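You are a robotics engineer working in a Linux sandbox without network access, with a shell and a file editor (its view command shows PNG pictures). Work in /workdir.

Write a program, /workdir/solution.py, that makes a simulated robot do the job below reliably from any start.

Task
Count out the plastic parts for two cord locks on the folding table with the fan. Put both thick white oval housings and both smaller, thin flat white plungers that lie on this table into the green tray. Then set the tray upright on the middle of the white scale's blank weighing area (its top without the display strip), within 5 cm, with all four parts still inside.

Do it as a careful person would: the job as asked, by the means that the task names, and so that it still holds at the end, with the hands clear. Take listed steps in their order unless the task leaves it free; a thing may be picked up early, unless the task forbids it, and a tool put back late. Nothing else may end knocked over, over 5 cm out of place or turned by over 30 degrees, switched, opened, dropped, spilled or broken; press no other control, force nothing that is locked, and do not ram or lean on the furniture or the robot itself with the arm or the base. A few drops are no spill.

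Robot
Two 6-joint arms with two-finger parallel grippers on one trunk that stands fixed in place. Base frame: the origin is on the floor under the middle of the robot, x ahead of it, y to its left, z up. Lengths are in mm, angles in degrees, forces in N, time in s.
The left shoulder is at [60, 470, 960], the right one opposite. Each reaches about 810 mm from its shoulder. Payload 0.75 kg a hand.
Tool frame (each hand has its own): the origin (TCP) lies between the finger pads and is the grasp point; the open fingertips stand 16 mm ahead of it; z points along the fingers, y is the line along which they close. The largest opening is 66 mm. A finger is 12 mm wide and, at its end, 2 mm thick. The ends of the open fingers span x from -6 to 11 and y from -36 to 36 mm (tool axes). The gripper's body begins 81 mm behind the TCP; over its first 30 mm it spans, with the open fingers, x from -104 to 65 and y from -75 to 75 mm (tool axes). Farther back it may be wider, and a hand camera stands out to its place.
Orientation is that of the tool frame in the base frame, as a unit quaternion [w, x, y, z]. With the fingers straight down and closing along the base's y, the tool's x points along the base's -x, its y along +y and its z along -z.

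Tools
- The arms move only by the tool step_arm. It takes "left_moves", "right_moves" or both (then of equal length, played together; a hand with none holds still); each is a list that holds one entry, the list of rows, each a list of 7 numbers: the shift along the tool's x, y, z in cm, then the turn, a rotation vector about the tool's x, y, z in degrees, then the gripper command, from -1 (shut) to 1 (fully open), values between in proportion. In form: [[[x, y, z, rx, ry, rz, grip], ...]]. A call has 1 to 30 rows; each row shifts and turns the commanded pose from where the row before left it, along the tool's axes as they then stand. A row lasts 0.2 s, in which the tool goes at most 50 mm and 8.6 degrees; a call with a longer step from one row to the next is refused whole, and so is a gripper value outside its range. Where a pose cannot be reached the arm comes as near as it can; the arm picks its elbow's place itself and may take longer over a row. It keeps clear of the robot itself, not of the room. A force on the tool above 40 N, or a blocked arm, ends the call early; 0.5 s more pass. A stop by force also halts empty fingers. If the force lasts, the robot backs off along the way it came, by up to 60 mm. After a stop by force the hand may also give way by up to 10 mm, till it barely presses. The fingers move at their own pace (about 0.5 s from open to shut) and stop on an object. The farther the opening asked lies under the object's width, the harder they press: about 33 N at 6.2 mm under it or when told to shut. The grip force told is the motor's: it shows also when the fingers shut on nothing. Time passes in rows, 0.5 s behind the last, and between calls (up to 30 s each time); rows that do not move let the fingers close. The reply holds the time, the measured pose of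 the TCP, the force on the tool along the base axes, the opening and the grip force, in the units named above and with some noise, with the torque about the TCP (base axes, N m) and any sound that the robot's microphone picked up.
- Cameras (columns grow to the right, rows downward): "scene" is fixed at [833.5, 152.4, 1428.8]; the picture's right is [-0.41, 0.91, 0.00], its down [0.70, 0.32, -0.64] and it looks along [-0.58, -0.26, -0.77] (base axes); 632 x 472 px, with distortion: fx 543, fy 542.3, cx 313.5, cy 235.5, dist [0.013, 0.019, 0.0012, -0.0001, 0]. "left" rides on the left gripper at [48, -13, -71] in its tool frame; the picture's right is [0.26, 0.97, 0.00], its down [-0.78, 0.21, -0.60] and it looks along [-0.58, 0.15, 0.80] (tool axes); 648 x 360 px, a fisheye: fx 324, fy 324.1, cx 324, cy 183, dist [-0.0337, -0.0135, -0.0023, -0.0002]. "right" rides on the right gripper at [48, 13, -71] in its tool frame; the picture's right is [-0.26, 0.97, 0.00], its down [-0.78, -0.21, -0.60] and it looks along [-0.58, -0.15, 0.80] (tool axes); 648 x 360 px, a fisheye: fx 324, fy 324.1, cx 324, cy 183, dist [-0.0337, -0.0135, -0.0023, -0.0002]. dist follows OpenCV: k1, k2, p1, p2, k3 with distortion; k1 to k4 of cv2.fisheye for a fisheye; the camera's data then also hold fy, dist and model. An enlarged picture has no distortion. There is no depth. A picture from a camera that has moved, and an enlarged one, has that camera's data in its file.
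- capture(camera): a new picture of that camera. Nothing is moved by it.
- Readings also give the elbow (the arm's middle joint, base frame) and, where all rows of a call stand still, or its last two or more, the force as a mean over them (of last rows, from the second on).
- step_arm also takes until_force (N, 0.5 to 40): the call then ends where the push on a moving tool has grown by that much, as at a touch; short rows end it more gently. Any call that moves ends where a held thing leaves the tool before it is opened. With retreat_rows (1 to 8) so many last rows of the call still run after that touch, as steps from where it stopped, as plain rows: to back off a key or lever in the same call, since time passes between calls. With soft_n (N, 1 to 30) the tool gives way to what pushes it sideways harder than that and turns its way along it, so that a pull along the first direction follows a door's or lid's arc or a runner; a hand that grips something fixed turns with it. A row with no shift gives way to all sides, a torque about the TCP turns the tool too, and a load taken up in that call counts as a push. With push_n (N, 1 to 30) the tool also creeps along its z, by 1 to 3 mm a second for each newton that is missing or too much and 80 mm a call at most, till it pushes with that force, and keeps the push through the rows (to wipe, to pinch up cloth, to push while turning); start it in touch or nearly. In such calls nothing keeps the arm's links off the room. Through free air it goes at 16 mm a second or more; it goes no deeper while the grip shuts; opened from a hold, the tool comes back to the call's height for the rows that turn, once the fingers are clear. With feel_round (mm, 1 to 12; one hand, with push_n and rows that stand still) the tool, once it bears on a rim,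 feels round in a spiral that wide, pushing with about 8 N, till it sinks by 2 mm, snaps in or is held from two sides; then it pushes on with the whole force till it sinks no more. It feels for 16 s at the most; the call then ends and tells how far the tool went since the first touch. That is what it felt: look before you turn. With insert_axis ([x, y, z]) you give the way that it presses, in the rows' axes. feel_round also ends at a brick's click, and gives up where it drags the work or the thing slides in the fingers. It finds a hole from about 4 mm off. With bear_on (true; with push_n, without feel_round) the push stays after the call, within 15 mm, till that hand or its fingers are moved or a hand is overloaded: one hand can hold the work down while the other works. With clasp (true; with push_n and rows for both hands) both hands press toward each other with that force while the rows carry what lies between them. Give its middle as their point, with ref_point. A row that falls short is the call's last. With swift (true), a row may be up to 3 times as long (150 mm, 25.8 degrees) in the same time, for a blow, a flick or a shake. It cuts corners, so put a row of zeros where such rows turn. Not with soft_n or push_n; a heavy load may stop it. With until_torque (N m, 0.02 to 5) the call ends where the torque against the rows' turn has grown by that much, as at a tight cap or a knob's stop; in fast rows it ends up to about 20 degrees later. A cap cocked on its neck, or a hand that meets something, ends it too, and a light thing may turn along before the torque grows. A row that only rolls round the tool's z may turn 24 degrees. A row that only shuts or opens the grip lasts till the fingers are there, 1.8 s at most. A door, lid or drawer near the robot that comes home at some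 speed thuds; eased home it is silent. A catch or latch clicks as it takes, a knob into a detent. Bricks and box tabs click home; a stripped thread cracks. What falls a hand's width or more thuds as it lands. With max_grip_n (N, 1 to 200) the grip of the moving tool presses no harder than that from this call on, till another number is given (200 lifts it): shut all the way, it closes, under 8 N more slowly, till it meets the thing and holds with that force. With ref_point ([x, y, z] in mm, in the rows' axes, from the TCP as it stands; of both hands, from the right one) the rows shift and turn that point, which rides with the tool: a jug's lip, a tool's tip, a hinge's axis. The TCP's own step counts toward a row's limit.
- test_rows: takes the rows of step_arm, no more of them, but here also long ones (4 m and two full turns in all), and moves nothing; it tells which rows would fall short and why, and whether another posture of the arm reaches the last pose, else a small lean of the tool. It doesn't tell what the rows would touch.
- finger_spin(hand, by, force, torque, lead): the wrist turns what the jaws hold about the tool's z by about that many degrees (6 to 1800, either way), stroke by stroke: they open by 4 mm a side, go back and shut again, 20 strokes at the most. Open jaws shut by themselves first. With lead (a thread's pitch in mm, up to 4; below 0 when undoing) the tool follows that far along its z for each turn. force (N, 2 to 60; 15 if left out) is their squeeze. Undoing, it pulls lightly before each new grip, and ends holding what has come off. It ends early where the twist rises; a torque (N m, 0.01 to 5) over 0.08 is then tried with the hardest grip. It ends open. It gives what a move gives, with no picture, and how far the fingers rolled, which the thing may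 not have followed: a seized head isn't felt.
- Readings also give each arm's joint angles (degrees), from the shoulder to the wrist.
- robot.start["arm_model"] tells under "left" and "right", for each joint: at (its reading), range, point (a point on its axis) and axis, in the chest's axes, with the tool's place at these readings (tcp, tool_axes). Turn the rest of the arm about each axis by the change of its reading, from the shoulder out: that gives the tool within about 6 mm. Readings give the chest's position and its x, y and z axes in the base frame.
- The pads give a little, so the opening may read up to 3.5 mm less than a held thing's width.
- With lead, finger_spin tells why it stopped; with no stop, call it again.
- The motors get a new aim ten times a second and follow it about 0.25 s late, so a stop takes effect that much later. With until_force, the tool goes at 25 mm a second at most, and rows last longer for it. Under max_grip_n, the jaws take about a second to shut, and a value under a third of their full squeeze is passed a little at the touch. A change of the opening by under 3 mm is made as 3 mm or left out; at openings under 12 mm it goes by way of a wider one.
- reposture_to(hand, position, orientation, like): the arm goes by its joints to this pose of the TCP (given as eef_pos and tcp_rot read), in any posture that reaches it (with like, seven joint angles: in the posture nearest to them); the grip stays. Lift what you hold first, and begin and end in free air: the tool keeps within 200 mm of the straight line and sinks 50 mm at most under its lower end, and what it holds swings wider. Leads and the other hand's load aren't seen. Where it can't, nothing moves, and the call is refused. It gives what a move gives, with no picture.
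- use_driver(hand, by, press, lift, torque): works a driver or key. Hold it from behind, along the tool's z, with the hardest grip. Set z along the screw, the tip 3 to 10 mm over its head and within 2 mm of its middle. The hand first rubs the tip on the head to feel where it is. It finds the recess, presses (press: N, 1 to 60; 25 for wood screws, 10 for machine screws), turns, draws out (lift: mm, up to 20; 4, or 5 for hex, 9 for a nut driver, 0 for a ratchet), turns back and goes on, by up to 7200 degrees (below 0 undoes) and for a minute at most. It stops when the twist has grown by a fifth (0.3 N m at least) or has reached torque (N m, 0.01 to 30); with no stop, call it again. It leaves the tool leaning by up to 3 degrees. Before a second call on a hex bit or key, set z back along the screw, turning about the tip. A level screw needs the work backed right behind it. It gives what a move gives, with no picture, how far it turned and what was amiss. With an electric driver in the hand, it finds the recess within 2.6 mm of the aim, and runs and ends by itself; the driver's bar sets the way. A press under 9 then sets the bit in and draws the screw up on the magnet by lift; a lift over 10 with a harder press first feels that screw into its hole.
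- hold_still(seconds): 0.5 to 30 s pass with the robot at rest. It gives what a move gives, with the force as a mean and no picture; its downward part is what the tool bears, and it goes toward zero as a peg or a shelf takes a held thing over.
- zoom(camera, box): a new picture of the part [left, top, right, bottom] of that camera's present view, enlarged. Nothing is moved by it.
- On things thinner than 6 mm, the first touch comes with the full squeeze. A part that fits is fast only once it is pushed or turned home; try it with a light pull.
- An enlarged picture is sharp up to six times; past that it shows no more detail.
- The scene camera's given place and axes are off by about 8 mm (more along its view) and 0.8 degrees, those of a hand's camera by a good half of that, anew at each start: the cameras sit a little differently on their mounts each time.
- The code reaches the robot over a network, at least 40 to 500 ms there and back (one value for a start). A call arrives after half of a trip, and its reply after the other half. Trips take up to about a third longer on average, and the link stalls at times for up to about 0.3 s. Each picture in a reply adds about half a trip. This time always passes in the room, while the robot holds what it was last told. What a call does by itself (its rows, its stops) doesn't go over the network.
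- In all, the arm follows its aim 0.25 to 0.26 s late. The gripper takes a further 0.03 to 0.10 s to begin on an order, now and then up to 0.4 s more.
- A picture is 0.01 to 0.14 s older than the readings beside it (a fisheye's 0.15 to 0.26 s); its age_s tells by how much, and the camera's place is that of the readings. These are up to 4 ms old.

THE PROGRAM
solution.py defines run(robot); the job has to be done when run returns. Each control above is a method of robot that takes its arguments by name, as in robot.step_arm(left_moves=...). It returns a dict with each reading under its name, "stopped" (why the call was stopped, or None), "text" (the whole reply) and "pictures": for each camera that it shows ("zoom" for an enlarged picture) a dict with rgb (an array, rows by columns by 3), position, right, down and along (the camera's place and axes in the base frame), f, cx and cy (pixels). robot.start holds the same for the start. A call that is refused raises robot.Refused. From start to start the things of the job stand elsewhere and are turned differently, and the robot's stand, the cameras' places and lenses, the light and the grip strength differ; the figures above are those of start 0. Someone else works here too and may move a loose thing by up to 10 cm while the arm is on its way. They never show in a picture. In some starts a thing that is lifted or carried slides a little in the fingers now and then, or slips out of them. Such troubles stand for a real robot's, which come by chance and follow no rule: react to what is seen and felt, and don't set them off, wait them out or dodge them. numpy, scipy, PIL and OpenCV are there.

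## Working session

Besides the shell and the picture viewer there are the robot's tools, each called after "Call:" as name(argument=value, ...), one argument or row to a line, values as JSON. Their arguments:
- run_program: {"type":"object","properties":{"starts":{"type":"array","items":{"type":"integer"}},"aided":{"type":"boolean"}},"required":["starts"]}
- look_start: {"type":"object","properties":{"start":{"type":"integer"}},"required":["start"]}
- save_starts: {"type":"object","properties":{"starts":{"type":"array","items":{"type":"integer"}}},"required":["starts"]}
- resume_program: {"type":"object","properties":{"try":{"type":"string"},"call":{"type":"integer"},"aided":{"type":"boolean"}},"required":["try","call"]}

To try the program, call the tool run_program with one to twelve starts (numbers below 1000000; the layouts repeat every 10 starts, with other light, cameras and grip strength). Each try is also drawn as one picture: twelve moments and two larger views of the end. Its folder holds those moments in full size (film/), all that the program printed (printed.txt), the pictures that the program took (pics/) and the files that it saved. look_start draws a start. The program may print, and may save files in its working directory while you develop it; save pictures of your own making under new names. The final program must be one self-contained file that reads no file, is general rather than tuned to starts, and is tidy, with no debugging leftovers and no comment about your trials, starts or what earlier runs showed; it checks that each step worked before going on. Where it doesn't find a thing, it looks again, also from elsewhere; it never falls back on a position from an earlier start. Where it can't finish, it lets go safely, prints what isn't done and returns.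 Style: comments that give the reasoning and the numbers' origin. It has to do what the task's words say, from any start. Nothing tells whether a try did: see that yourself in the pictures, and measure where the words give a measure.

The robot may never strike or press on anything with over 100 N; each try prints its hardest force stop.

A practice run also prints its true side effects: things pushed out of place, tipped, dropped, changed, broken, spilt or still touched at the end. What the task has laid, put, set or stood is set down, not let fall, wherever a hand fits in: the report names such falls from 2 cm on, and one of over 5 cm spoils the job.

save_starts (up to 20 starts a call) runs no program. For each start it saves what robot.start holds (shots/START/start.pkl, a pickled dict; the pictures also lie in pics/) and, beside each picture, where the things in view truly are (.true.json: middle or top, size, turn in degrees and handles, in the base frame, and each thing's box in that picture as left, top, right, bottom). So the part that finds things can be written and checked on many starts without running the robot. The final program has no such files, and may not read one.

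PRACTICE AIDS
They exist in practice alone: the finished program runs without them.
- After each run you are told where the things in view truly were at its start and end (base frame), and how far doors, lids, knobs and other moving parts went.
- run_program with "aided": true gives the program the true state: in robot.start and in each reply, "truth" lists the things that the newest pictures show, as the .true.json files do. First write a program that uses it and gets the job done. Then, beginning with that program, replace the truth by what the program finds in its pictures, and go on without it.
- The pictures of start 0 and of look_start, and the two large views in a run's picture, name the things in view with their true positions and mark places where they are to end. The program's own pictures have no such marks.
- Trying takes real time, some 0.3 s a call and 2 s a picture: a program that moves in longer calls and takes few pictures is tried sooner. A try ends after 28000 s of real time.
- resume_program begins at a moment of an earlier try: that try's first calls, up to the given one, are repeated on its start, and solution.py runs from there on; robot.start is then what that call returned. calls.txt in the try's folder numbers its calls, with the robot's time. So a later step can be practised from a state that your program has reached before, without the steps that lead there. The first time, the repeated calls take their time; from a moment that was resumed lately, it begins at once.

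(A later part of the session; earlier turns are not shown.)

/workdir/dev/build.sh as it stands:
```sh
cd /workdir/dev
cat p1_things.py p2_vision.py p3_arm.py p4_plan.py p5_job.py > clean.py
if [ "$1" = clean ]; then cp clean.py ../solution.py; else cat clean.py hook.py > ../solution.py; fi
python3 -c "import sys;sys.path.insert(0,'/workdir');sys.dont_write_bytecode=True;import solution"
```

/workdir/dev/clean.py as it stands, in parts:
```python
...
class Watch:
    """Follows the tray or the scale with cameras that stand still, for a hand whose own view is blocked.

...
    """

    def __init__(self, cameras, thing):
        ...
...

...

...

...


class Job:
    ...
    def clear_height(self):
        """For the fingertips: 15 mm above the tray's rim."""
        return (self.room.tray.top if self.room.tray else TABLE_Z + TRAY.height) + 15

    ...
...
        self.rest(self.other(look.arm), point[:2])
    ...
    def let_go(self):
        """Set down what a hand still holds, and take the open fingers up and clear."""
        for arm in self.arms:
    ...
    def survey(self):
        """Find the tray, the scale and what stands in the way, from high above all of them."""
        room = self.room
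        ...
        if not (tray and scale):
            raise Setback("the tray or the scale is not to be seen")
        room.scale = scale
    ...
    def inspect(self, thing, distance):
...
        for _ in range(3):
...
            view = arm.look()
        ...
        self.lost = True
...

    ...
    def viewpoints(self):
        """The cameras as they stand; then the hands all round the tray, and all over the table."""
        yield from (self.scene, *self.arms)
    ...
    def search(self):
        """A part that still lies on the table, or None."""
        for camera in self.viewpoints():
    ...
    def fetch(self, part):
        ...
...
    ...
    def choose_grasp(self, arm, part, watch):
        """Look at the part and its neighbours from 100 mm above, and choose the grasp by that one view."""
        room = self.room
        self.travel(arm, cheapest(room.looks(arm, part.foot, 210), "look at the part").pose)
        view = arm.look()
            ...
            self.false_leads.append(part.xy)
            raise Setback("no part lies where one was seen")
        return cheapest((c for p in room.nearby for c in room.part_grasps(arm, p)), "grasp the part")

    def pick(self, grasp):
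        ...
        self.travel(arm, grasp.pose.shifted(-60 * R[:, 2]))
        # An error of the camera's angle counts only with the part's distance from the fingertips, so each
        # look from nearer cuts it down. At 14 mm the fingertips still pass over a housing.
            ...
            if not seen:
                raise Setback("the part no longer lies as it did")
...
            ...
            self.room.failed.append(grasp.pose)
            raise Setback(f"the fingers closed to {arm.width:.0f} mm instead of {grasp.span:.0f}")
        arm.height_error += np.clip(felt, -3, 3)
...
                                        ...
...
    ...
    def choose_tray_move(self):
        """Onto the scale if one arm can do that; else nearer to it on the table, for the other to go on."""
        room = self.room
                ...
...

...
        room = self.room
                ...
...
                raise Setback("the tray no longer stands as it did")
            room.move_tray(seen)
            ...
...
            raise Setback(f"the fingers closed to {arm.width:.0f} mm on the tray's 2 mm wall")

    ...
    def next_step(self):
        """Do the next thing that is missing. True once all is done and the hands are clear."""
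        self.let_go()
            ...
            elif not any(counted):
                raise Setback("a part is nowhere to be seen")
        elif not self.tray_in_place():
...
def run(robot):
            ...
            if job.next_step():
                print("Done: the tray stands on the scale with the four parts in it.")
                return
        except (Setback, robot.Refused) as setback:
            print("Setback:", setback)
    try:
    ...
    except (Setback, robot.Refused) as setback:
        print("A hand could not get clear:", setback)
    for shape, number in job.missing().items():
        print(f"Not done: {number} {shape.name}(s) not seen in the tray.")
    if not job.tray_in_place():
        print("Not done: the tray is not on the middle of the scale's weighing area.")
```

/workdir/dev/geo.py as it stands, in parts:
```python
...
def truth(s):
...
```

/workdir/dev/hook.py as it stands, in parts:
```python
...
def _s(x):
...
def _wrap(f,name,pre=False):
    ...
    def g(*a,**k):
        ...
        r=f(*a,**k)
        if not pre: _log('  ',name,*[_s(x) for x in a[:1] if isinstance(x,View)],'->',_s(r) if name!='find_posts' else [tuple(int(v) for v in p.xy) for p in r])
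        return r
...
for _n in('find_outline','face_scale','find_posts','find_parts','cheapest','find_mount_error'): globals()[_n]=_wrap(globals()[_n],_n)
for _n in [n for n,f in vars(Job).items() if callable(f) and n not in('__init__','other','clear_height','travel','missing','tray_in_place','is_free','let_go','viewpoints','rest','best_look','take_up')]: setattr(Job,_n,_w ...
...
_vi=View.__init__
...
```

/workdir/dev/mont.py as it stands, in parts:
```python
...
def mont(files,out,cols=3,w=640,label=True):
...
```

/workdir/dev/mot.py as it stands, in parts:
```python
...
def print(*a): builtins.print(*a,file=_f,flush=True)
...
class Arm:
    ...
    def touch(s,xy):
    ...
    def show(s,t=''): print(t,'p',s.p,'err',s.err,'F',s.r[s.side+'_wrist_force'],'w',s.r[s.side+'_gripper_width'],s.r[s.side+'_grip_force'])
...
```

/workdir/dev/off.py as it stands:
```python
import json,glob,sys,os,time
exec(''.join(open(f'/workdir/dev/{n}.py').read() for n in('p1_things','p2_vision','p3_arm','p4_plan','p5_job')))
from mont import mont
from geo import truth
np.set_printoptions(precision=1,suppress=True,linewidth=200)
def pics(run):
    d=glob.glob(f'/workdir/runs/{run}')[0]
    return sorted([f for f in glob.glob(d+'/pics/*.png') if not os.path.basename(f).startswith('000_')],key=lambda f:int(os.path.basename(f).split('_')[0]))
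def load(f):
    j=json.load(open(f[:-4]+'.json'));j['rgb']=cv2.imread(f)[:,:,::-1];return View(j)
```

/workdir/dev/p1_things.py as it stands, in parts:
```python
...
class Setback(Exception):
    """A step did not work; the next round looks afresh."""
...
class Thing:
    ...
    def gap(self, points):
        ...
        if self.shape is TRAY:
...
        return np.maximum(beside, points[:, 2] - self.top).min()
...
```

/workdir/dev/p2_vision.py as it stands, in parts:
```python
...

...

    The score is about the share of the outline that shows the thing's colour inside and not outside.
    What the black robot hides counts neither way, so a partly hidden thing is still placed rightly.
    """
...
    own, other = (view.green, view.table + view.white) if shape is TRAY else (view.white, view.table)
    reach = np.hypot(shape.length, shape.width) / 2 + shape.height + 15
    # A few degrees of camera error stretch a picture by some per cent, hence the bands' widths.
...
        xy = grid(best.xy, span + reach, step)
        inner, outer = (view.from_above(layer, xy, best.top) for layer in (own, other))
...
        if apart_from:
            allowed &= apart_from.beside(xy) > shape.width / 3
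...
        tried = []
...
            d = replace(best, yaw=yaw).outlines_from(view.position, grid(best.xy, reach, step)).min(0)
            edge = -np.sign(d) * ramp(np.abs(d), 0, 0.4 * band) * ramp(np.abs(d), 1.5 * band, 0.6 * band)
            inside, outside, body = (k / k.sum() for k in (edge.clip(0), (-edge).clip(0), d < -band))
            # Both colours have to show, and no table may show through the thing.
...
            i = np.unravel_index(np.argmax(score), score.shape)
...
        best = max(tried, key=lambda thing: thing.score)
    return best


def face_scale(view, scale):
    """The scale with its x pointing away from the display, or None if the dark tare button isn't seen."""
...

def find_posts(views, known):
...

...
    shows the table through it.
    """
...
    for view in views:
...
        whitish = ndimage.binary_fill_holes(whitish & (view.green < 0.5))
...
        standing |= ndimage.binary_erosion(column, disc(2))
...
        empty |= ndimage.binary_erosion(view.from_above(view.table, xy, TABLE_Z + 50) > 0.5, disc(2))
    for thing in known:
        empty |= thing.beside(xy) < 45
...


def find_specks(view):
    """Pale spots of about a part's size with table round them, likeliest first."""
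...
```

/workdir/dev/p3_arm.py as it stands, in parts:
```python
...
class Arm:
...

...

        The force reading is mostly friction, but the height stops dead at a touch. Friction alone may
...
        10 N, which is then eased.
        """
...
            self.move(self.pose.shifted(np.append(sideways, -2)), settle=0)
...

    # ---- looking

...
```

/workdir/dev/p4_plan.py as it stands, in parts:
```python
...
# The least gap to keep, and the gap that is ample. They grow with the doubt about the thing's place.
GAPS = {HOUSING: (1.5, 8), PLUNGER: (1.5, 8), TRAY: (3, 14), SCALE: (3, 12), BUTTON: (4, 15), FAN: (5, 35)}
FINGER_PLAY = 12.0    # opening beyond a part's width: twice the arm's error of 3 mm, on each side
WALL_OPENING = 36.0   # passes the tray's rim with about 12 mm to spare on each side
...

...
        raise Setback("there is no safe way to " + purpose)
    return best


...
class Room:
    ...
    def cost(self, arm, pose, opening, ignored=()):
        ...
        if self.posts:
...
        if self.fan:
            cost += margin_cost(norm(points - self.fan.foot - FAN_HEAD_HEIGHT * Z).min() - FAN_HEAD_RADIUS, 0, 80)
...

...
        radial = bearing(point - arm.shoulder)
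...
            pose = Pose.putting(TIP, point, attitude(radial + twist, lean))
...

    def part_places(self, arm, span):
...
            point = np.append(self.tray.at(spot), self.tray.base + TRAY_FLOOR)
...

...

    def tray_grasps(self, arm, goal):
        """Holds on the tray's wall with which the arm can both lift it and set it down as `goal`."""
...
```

View /tmp/m.png

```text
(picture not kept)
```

```bash
cd /workdir/dev; python3 - <<'EOF'
v=open('p2_vision.py').read()
a=v.index('def find_outline');b=v.index('def face_scale')
v=v[:a]+'''def find_outline(view, guess, half, turning=90, apart_from=None):
    """The tray, the scale or the fan's foot, within `half` of the guessed place and `turning` of its turn.

    The score is about the share of the outline that shows the thing's colour inside and not outside.
    What the black robot hides counts neither way, so a partly hidden thing is still placed rightly.
    """
    shape, best = guess.shape, guess
    own, other = (view.green, view.table + view.white) if shape is TRAY else (view.white, view.table)
    reach = np.hypot(shape.length, shape.width) / 2 + shape.height + 15
    # A few degrees of camera error stretch a picture by some per cent, hence the bands' widths.
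    for step, band, span in ((6, 18, half), (3, 10, 24), (1.5, shape.length / 25, 6)):
        xy = grid(best.xy, span + reach, step)
        inner, outer = (view.from_above(layer, xy, best.top) for layer in (own, other))
        allowed = ((np.abs(xy - best.xy) <= span) & (np.abs(xy - guess.xy) <= half)).all(-1)
        if apart_from:
            allowed &= apart_from.beside(xy) > shape.width / 3
        # Where only one straight edge shows, a faint pull toward the guess settles the place along it.
        bias = np.where(allowed, -0.01 * norm((xy - guess.xy) / half), -9)
        yaws = guess.yaw + np.arange(-turning, turning + 1, 7.5) if step > 2 else best.yaw + np.arange(-6, 7, 1.5)
        tried = []
        for yaw in yaws if turning else [guess.yaw]:
            d = replace(best, yaw=yaw).outlines_from(view.position, grid(best.xy, reach, step)).min(0)
            edge = -np.sign(d) * ramp(np.abs(d), 0, 0.4 * band) * ramp(np.abs(d), 1.5 * band, 0.6 * band)
            inside, outside, body = (k / k.sum() for k in (edge.clip(0), (-edge).clip(0), d < -band))
            # Both colours have to show, and no table may show through the thing.
            score = (np.sqrt((correlate(inner, inside) * correlate(outer, outside)).clip(0))
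                     - 0.5 * correlate(inner, outside) - correlate(outer, 0.5 * inside + body) + bias)
            i = np.unravel_index(np.argmax(score), score.shape)
            tried.append(replace(guess, xy=xy[i], yaw=yaw, score=float(score[i])))
        best = max(tried, key=lambda thing: thing.score)
    return best


'''+v[b:]
a=v.index('def find_posts');b=v.index('def find_specks')
v=v[:a]+'''def find_posts(views, known):
    """Where white things other than the known ones stand up from the table.

    Such a place has table all round it, looks white from its foot to 90 mm up in some view, and no view
    shows the table through it.
    """
    xy = grid(FIELD_MIDDLE, FIELD_HALF + 80, 4)
    standing, bare, empty = np.zeros((3, *xy.shape[:2]), bool)
    for view in views:
        whitish = (view.paleness > 0.55 * view.value) & (view.brightness > 0.4) & (view.yellowness < 0.22)
        whitish = ndimage.binary_fill_holes(whitish & (view.green < 0.5))
        column = np.all([view.from_above(whitish, xy, TABLE_Z + h) > 0.5 for h in (20, 45, 70, 90)], 0)
        standing |= ndimage.binary_erosion(column, disc(2))
        bare |= view.from_above(view.table, xy, TABLE_Z) > 0.5
        empty |= ndimage.binary_erosion(view.from_above(view.table, xy, TABLE_Z + 50) > 0.5, disc(2))
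    for thing in known:
        empty |= thing.beside(xy) < 45
    standing &= ~empty & (cv2.morphologyEx(bare.astype(np.uint8), cv2.MORPH_CLOSE, disc(18)) > 0)
    return [Thing(POST, place) for place in 20.0 * np.unique(np.round(xy[standing] / 20), axis=0)]


'''+v[b:]
open('p2_vision.py','w').write(v)

p=open('p1_things.py').read()
p=p.replace("beside = np.maximum(beside, -TRAY_WALL - beside)","beside = np.maximum(beside, -TRAY_FLANGE - 1 - beside)")
open('p1_things.py','w').write(p)

a=open('p3_arm.py').read()
i=a.index('    def lower_to_touch');j=a.index('    # ---- looking')
a=a[:i]+'''    def lower_to_touch(self, expected):
        """Lower the fingertips toward the expected place in 2 mm steps until the hand no longer follows.

        The force reading is mostly friction, but the height stops dead at a touch. Friction alone may
        hold the arm for a step, so two are asked for, or three if it stops early. They press with about
        10 N, which is then eased.
        """
        heights, steps = [self.tip[2]], 3
        while len(heights) <= steps or heights[-1 - steps] - heights[-1] > 0.6:
            if heights[-1] < TABLE_Z - 15:
                raise Setback("nothing was felt where the table should be")
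            sideways = np.clip(0.5 * (expected - self.tip)[:2], -1, 1)
            self.move(self.pose.shifted(np.append(sideways, -2)), settle=0)
            heights.append(self.tip[2])
            steps = 2 if heights[-1] < expected[2] + 3 else 3
        self.play([[*(self.pose.R.T @ Z * (2 * steps - 1) / 10), 0, 0, 0]])

'''+a[j:]
open('p3_arm.py','w').write(a)

q=open('p4_plan.py').read()
i=q.index('    def part_places');j=q.index('    def tray_grasps')
q=q[:i]+'''    def ways_down(self, arm, point, span):
        """Poses that bring a held part to the point."""
        radial = bearing(point - arm.shoulder)
        for twist, lean in itertools.product((0, -35, 35), (0, 10, 18, 26, 34)):
            pose = Pose.putting(TIP, point, attitude(radial + twist, lean))
            yield Choice(self.cost(arm, pose, span + FINGER_PLAY, self.contents), arm, pose)

    def part_places(self, arm, span):
        """Poses that lay a part in the tray: 24 mm or more from its walls, and apart so that all show."""
        for spot in itertools.product((-36, -18, 0, 18, 36), (-22, -8, 8, 22)):
            point = np.append(self.tray.at(spot), self.tray.base + TRAY_FLOOR)
            # The outer spots come first, as they leave more room for the next part.
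            crowding = 4 - norm(spot) / 10 + sum(margin_cost(p.beside(point), 12, 28) for p in self.contents)
            for way in self.ways_down(arm, point, span):
                yield replace(way, cost=way.cost + crowding)

    def stops(self, thing, target):
        """Free places on the way to the target, where one arm can leave the thing for the other."""
        stops = [replace(thing, xy=xy, base=TABLE_Z) for xy in np.linspace(thing.xy, target, 16)[2:]]
        return [stop for stop in stops if all(other is thing or other.beside(stop.xy) > thing.shape.length / 2 + 30
                                              for other in (self.tray, self.scale))]

'''+q[j:]
q=q.replace('''    best = min(choices, key=lambda choice: choice.cost)
    if best.cost >= FORBIDDEN:
        raise Setback("there is no safe way to " + purpose)
    return best
''','''    """The best choice that keeps all margins; None if there is none, or a setback if a purpose is named."""
    best = min((c for c in choices if c.cost < FORBIDDEN), key=lambda c: c.cost, default=None)
    if purpose and not best:
        raise Setback("there is no safe way to " + purpose)
    return best
''').replace("def cheapest(choices, purpose):","def cheapest(choices, purpose=None):")
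q=q.replace('''            cost += margin_cost(min(post.gap(points) for post in self.posts), *GAPS[POST])
''','''            # They are placed too roughly to forbid anything.
            cost += 30 * ramp(min(post.gap(points) for post in self.posts), 45, -15) ** 2
''').replace(''' BUTTON: (4, 15),
        FAN: (5, 35), POST: (-10, 50)}''',''' BUTTON: (4, 15), FAN: (5, 35)}''')
open('p4_plan.py','w').write(q)
EOF
cat > p5_job.py <<'EOF'
# --------------------------------------------------------------------------------------- the job

ROUNDS = 20        # six do the job when nothing goes wrong
SURE = 0.25        # the outline score from which a thing counts as seen
MOVED = 130.0      # how far off a thing is sought: the 100 mm that someone may move it, and a camera's error
TOLERANCE = 30.0   # of the 50 mm that the task allows; the rest is left for the error of looking


def likeliest(*things):
    return max((thing for thing in things if thing and thing.score > SURE), key=lambda t: t.score, default=None)


class Watch:
    """Follows the tray or the scale with cameras that stand still, for a hand whose own view is blocked.

    Only changes are taken from them, so their errors of place cancel.
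    """

    def __init__(self, cameras, thing):
        sightings = {camera: likeliest(find_outline(camera.look(), thing, MOVED)) for camera in cameras}
        self.sightings = {camera: seen for camera, seen in sightings.items() if seen}
        if self.sightings and all(norm(seen.xy - thing.xy) > 45 for seen in self.sightings.values()):
            raise Setback(f"the {thing.shape.name} has been moved")

    def follow(self, thing):
        """The thing as it has been moved since the last call, or None if no move shows."""
        for camera, before in sorted(self.sightings.items(), key=lambda item: -item[1].score):
            after = find_outline(camera.look(), before, MOVED)
            if after.score > max(SURE, 0.5 * before.score):
                # Up to 7 mm or degrees may come from the working hand hiding a part of the outline.
                if norm(after.xy - before.xy) < 7 and abs(after.yaw - before.yaw) < 7:
                    return None

                def moved(old):
                    return replace(old, xy=old.xy + after.xy - before.xy, yaw=old.yaw + after.yaw - before.yaw)

                self.sightings = {each: moved(seen) for each, seen in self.sightings.items()}
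                return moved(thing)
        return None


class Job:
    def __init__(self, robot):
        self.arms = [Arm(robot, "left"), Arm(robot, "right")]
        self.scene = SceneCamera(robot)
        self.room = Room()
        self.lost = True          # whether the whole table has to be looked over
        self.delivered = 0        # parts that were felt to be laid in the tray
        self.all_in_at = None     # the count in the tray at which the table was found bare
        self.false_leads = []

    # ---- getting about

    def other(self, arm):
        return self.arms[arm is self.arms[0]]

    def clear_height(self):
        """For the fingertips: 15 mm above the tray's rim."""
        return (self.room.tray.top if self.room.tray else TABLE_Z + TRAY.height) + 15

    def travel(self, arm, goal, pace=22.0):
        if norm(goal.p - arm.pose.p) > 8 or goal.angle_to(arm.pose) > 4:
            arm.rise_to(self.clear_height(), pace)
            arm.move(*self.room.route(arm, goal), pace=pace)

    def rest(self, arm, watched):
        self.travel(arm, rest_pose(arm, watched))

    def watch(self, thing, working_arm):
        self.rest(self.other(working_arm), thing.xy)
        return Watch([self.other(working_arm), self.scene], thing)

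    def best_look(self, point, distance, purpose=None):
        return cheapest((look for arm in self.arms for look in self.room.looks(arm, point, distance)), purpose)

    def take_up(self, look, point):
        """Only one hand is over the table at a time."""
        self.rest(self.other(look.arm), point[:2])
        self.travel(look.arm, look.pose)
        return look.arm

    def let_go(self):
        """Set down what a hand still holds, and take the open fingers up and clear."""
        for arm in self.arms:
            if arm.holding:
                arm.lower_to_touch(arm.tip)
                arm.grip(arm.width + 20)
            arm.rise_to(self.clear_height() + 10, pace=12)
            if arm.opening < OPEN:
                arm.grip(OPEN)

    # ---- looking

    def survey(self):
        """Find the tray, the scale and what stands in the way, from high above all of them."""
        room = self.room
        views = [arm.look() for arm in self.arms]
        for arm, y in itertools.product(self.arms, (380, 60)):
            self.rest(arm, [480, np.copysign(y, arm.shoulder[1])])
            views.append(arm.look())
        views.append(self.scene.look())

        def find(view, shape, *more):
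            return find_outline(view, Thing(shape, FIELD_MIDDLE), FIELD_HALF, *more)

        tray = likeliest(*(find(view, TRAY) for view in views))
        scale = likeliest(*(face_scale(view, find(view, SCALE)) for view in views))
        if not (tray and scale):
            raise Setback("the tray or the scale is not to be seen")
        room.scale = scale
        room.tray = replace(tray, base=room.support(tray.xy))
        room.fan = likeliest(room.fan, *(find(view, FAN, 0, scale) for view in views))
        room.posts = find_posts(views, filter(None, (tray, scale, room.fan)))
        self.lost = False

    def inspect(self, thing, distance):
        """Look down on the tray or the scale, following it if it was moved."""
        for _ in range(3):
            arm = self.take_up(self.best_look(thing.foot, distance, f"look at the {thing.shape.name}"), thing.foot)
            view = arm.look()
            expected, thing = thing, likeliest(find_outline(view, thing, MOVED))
            if not thing:
                break
            # Within 20 mm of the aim, the fingers hide none of the tray's floor.
            if norm(thing.xy - expected.xy) < 20:
                return arm, view, thing
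        self.lost = True
        raise Setback(f"the {expected.shape.name} is not where it was")

    def look_into_tray(self):
        room = self.room
        arm, view, tray = self.inspect(room.tray, 260)
        if max(tray.base, room.support(tray.xy)) > TABLE_Z:
            room.scale = likeliest(find_outline(view, room.scale, MOVED)) or room.scale
            tray = find_outline(view, replace(tray, base=room.support(tray.xy)), 20, 15)
        room.tray = tray
        close = arm.zoom(view.box_round(tray.foot, 85))
        room.contents = [part for part in find_parts(close, tray.xy, 72, tray.base + TRAY_FLOOR)
                         if tray.beside(part.xy) < -TRAY_WALL]

    def viewpoints(self):
        """The cameras as they stand; then the hands all round the tray, and all over the table."""
        yield from (self.scene, *self.arms)
        places = [self.room.tray.xy + 110 * toward(angle) for angle in (0, 120, 240)]
        for place in places + list(itertools.product((300, 490), (-380, -180, 120, 350))):
            point = np.append(place, TABLE_Z)
            look = self.best_look(point, 330)
            if look:
                yield self.take_up(look, point)

    def search(self):
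        """A part that still lies on the table, or None."""
        for camera in self.viewpoints():
            view = camera.look()
            for place in find_specks(view)[:4]:
                box = view.box_round(np.append(place, TABLE_Z), 40)
                if box and sum(norm(place - lead) < 20 for lead in self.false_leads) < 2:
                    for part in find_parts(camera.zoom(box), place, 15):
                        return part
        self.all_in_at = len(self.room.contents)
        return None

    # ---- the parts

    def fetch(self, part):
        room = self.room
        room.nearby = []

        def effort(arm):
            """The part's place is still rough, so a margin that seems broken does not rule an arm out yet."""
            grasp = min(room.part_grasps(arm, part), key=lambda c: c.cost)
            return 2 * grasp.cost + min(FORBIDDEN, *(c.cost for c in room.part_places(arm, grasp.span)))

        arm = min(self.arms, key=effort)
        watch = self.watch(room.tray, arm)
        grasp = self.choose_grasp(arm, part, watch)
        self.pick(grasp)
        self.lay_in_tray(grasp, watch)

    def choose_grasp(self, arm, part, watch):
        """Look at the part and its neighbours from 100 mm above, and choose the grasp by that one view."""
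        room = self.room
        self.travel(arm, cheapest(room.looks(arm, part.foot, 210), "look at the part").pose)
        view = arm.look()
        tray, room.scale = (
            thing.beside(part.xy) < 60 and likeliest(find_outline(view, thing, 25, 7.5)) or thing
            for thing in (watch.follow(room.tray) or room.tray, room.scale))
        room.move_tray(tray)
        room.nearby = [p for p in find_parts(view, part.xy, 60) if tray.beside(p.xy) > -TRAY_FLANGE]
        if not room.nearby:
            self.false_leads.append(part.xy)
            raise Setback("no part lies where one was seen")
        return cheapest((c for p in room.nearby for c in room.part_grasps(arm, p)), "grasp the part")

    def pick(self, grasp):
        arm, part, R = grasp.arm, grasp.thing, grasp.pose.R
        arm.opening = grasp.span + FINGER_PLAY
        self.travel(arm, grasp.pose.shifted(-60 * R[:, 2]))
        # An error of the camera's angle counts only with the part's distance from the fingertips, so each
        # look from nearer cuts it down. At 14 mm the fingertips still pass over a housing.
        for above in (-36 * R[:, 2], 14 * Z):
            arm.move(Pose.putting(TIP, part.foot + above, R), pace=12)
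            seen = [p for p in find_parts(arm.look(), part.xy, 25, least=0.55)
                    if norm(p.xy - part.xy) < 16 and abs(wrap(p.yaw - part.yaw, 180)) < 20]
            if not seen:
                raise Setback("the part no longer lies as it did")
            part = min(seen, key=lambda p: norm(p.xy - part.xy) + 8 * (p.shape is not part.shape))
        arm.move(Pose.putting(TIP, part.foot + 11 * Z, R), pace=8, settle=0)
        arm.lower_to_touch(part.foot)
        felt = arm.tip[2] - TABLE_Z
        arm.grip(0)
        # The pads give up to 3.5 mm, and the plunger's pin adds to its width.
        if abs(arm.width - grasp.span) > 4.5:
            self.room.failed.append(grasp.pose)
            raise Setback(f"the fingers closed to {arm.width:.0f} mm instead of {grasp.span:.0f}")
        arm.height_error += np.clip(felt, -3, 3)

    def lay_in_tray(self, grasp, watch):
        """Or, if this arm cannot reach into the tray, on the table as near to it as it can."""
        room, arm = self.room, grasp.arm
        room.nearby.remove(grasp.thing)
        for _ in range(4):
            inside = cheapest(room.part_places(arm, grasp.span))
            place = inside or cheapest((replace(way, cost=way.cost + norm(stop.xy - room.tray.xy) / 8)
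                                        for stop in room.stops(grasp.thing, room.tray.xy)
                                        for way in room.ways_down(arm, stop.foot, grasp.span)), "pass the part on")
            floor = place.pose.of(TIP)
            self.travel(arm, place.pose.shifted((self.clear_height() - floor[2]) * Z), pace=16)
            moved = watch.follow(room.tray)
            if not moved:
                break
            room.move_tray(moved)
        arm.move(place.pose.shifted(12 * Z), pace=10, settle=0)
        arm.lower_to_touch(floor)
        arm.grip(arm.width + 10)
        self.delivered += bool(inside)

    # ---- the tray

    def choose_tray_move(self):
        """Onto the scale if one arm can do that; else nearer to it on the table, for the other to go on."""
        room = self.room
        goal = replace(room.tray, xy=room.scale.at(BLANK_MIDDLE), base=room.scale.top)
        for stop in [goal] + room.stops(room.tray, goal.xy)[::-1]:
            choice = cheapest(c for arm in self.arms for c in room.tray_grasps(arm, stop))
            if choice:
                return choice
        raise Setback("there is no safe way to carry the tray")

    def grasp_tray(self, arm, hold):
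        """As with the parts: two looks on the way down, the last with the fingertips 15 mm over the rim."""
        room = self.room

        def before_wall(back):
            pose = wall_pose(room.tray, *hold)
            return pose.shifted(-back * pose.R[:, 2])

        for over_rim in (70, 15):
            self.travel(arm, before_wall(WALL_DEPTH + over_rim))
            seen = find_outline(arm.look(), room.tray, 24, 15)
            if seen.score < 0.6 * SURE:
                room.failed.append(before_wall(0))
                raise Setback("the tray no longer stands as it did")
            room.move_tray(seen)
        arm.opening = WALL_OPENING
        arm.move(before_wall(WALL_DEPTH + 10), pace=10, settle=2)
        arm.move(before_wall(0), pace=10, settle=0)
        arm.grip(0)
        if not arm.holding or arm.width > 6:
            room.failed.append(before_wall(0))
            raise Setback(f"the fingers closed to {arm.width:.0f} mm on the tray's 2 mm wall")

    def carry_tray(self):
        room = self.room
        _, view, scale = self.inspect(room.scale, 300)
        room.scale = face_scale(view, scale) or scale
        tray_beside_scale = find_outline(view, room.tray, 30, 15)
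        choice = self.choose_tray_move()
        arm, goal, hold = choice.arm, choice.thing, choice.hold[:-1]
        watch = self.watch(room.scale, arm)
        self.grasp_tray(arm, choice.hold)
        if tray_beside_scale.score > 2 * SURE:
            # The grasp has shown how far off that view put the tray, and so the scale too.
            room.scale = replace(room.scale, xy=room.scale.xy + room.tray.xy - tray_beside_scale.xy)

        # The tray passes 20 mm above the scale, which leaves room for its droop and the arm's sag.
        lifted = replace(room.tray, base=room.scale.top + 20)
        arm.move(wall_pose(lifted, *hold), pace=8)
        room.scale = watch.follow(room.scale) or room.scale
        for _ in range(4):
            xy = room.scale.at(BLANK_MIDDLE) if goal.base > TABLE_Z else goal.xy
            arm.move(wall_pose(replace(lifted, xy=xy), *hold), pace=14)
            moved = watch.follow(room.scale)
            if not moved:
                break
            room.scale = moved
        room.move_tray(replace(lifted, xy=xy, base=goal.base))
        pose = wall_pose(room.tray, *hold)
        arm.move(pose.shifted(10 * Z), pace=6, settle=0)
        arm.lower_to_touch(pose.of(TIP))
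        # In two steps, so that the tray settles while the fingers still steady it.
        for opening in (14, 28):
            arm.grip(opening)
        arm.move(arm.pose.shifted(-(WALL_DEPTH + 25) * arm.pose.R[:, 2]), pace=10, settle=0)

    # ---- the whole

    def missing(self):
        return Counter(WANTED) - Counter(part.shape for part in self.room.contents)

    def tray_in_place(self):
        return not self.lost and norm(self.room.tray.xy - self.room.scale.at(BLANK_MIDDLE)) < TOLERANCE

    def next_step(self):
        """Do the next thing that is missing. True once all is done and the hands are clear."""
        self.let_go()
        if self.lost:
            self.survey()
        self.look_into_tray()
        # Sight and touch should both count four. If only one does, a bare table has to bear it out.
        counted = [not self.missing(), self.delivered >= sum(WANTED.values())]
        if not (all(counted) or any(counted) and self.all_in_at == len(self.room.contents)):
            part = self.search()
            if part:
                self.fetch(part)
            elif not any(counted):
                raise Setback("a part is nowhere to be seen")
        elif not self.tray_in_place():
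            self.carry_tray()
        else:
            for arm in self.arms:
                self.rest(arm, self.room.tray.xy)
            return True
        return False


def run(robot):
    job = Job(robot)
    for _ in range(ROUNDS):
        try:
            if job.next_step():
                print("Done: the tray stands on the scale with the four parts in it.")
                return
        except (Setback, robot.Refused) as setback:
            print("Setback:", setback)
    try:
        job.let_go()
    except (Setback, robot.Refused) as setback:
        print("A hand could not get clear:", setback)
    for shape, number in job.missing().items():
        print(f"Not done: {number} {shape.name}(s) not seen in the tray.")
    if not job.tray_in_place():
        print("Not done: the tray is not on the middle of the scale's weighing area.")
EOF
python3 - <<'EOF'
h=open('hook.py').read()
h=h.replace("Watch.now=_wrap(Watch.now,'watch')","Watch.follow=_wrap(Watch.follow,'follow')")
h=h.replace("*[_s(x) for x in a[:1]],'->',_s(r))","*[_s(x) for x in a[:1] if isinstance(x,View)],'->',_s(r) if name!='find_posts' else [tuple(int(v) for v in p.xy) for p in r])")
h=h.replace("'viewpoints','rest')","'viewpoints','rest','best_look','take_up')")
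open('hook.py','w').write(h)
EOF
sh build.sh; cat > t2.py <<'EOF'
from off import *
for run in sys.argv[1:]:
    s=int(run.split('start')[1]);T={t['name']:np.array(t['centre'][:2]) for t in truth(s) if 'centre' in t}
    V=[load(f) for f in pics(run)[:7]]
    P=find_posts(V,[Thing(TRAY,T['green parts tray']),Thing(SCALE,T['kitchen scale']),Thing(FAN,T['desk fan'])])
    b=T['kitchen scale']+[-70,-640]
    print(run,b,'hits',sum(norm(p.xy-b)<35 for p in P),'near',sum(35<=norm(p.xy-b)<70 for p in P),'other',[tuple(int(v) for v in p.xy) for p in P if norm(p.xy-b)>=70 and norm(p.xy-b-[10,-150])>70 and p.xy[0]<700][:12],len(P))
EOF
python3 t2.py 007_start0
```

```text
007_start0 [ 400. -450.] hits 7 near 2 other [(340, 60), (360, -680), (360, 60), (400, -520), (420, -520), (440, -520), (440, 320), (460, 320), (480, 320), (480, 340), (500, -480), (500, -460)] 262
```

```bash
cd /workdir/dev; cat > t3.py <<'EOF'
from off import *
V=[load(f) for f in pics(sys.argv[1])[:7]]
xy = grid(FIELD_MIDDLE, FIELD_HALF + 80, 4);ims=[]
for view in V:
    whitish = (view.paleness > 0.55 * view.value) & (view.brightness > 0.4) & (view.yellowness < 0.22)
    whitish = ndimage.binary_fill_holes(whitish & (view.green < 0.5))
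    column = np.all([view.from_above(whitish, xy, TABLE_Z + h) > 0.5 for h in (20, 45, 70, 90)], 0)
    st=ndimage.binary_erosion(column, disc(2))
    im=view.from_above(view.rgb,xy,750)[:,:,::-1].astype(np.uint8).copy()
    im[st&~ndimage.binary_erosion(st)]=(255,0,255)
    ims.append(im)
mont(ims,'/tmp/m.png',7,222)
EOF
python3 t3.py 007_start0
```

```text
(no output)
```

View /tmp/m.png

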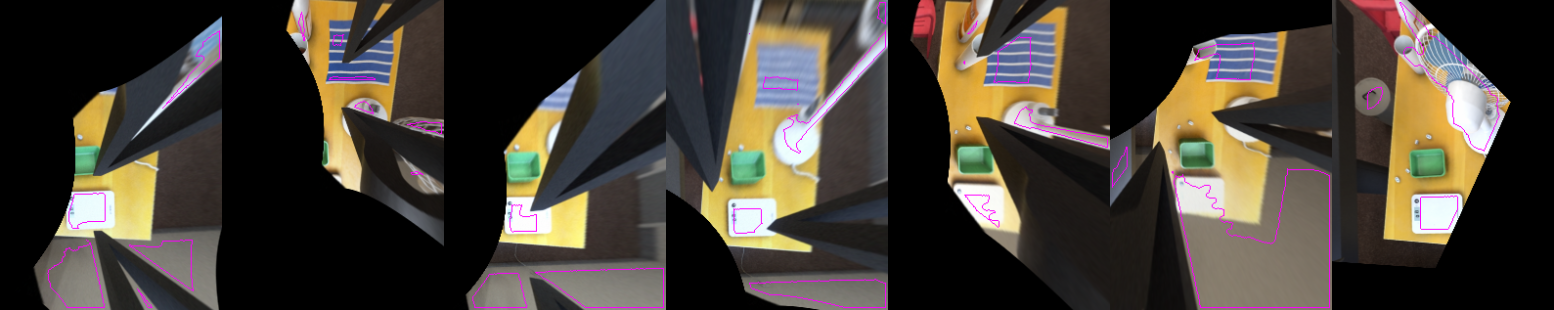

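```bash
cd /workdir/dev; python3 - <<'EOF'
v=open('p2_vision.py').read()
v=v.replace('''        standing |= ndimage.binary_erosion(column, disc(2))
''','''        standing |= ndimage.binary_erosion(column, disc(2)) & (norm(xy - view.position[:2]) < 300)
''').replace('''    Such a place has table all round it, looks white from its foot to 90 mm up in some view, and no view
    shows the table through it.
''','''    Such a place has table all round it, and no view shows the table through it. From its foot to 90 mm up
    it looks white in some steep view; in a flat one the table's own glare would too.
''')
open('p2_vision.py','w').write(v)
j=open('p5_job.py').read()
j=j.replace("find_posts(views, filter","find_posts(views[:-1], filter")
open('p5_job.py','w').write(j)
EOF
sed -i 's/\[:7\]/[:6]/' t2.py; python3 t2.py 007_start0; sh build.sh
cat > summ.py <<'EOF'
import sys,glob,re
for d in sorted(glob.glob('/workdir/runs/*')):
    n=int(d.split('/')[-1].split('_')[0])
    if not(int(sys.argv[1])<=n<=int(sys.argv[-1])): continue
    try: L=open(d+'/log.txt').read().split('\n')
    except FileNotFoundError: continue
    print('==',d.split('/')[-1],'rounds',sum('>> next_step' in l for l in L),'fetch',sum('>> fetch' in l for l in L),'carry',sum('>> carry' in l for l in L),'survey',sum('>> survey' in l for l in L),'maxcost',max([float(x) for l in L for x in re.findall(r'cheapest.*-> C\(([-\d.]+)',l)] or [0]))
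    for i,l in enumerate(L):
        if l.startswith('!!') or 'Traceback' in l or ('follow' in l and 'None' not in l): print('  ',i+1,l[:190])
EOF
```

```text
007_start0 [ 400. -450.] hits 3 near 1 other [(400, -520), (420, -520), (520, -500), (520, -380), (520, -360), (540, -360), (560, -360), (580, -360), (600, -360), (620, -360)] 19
```

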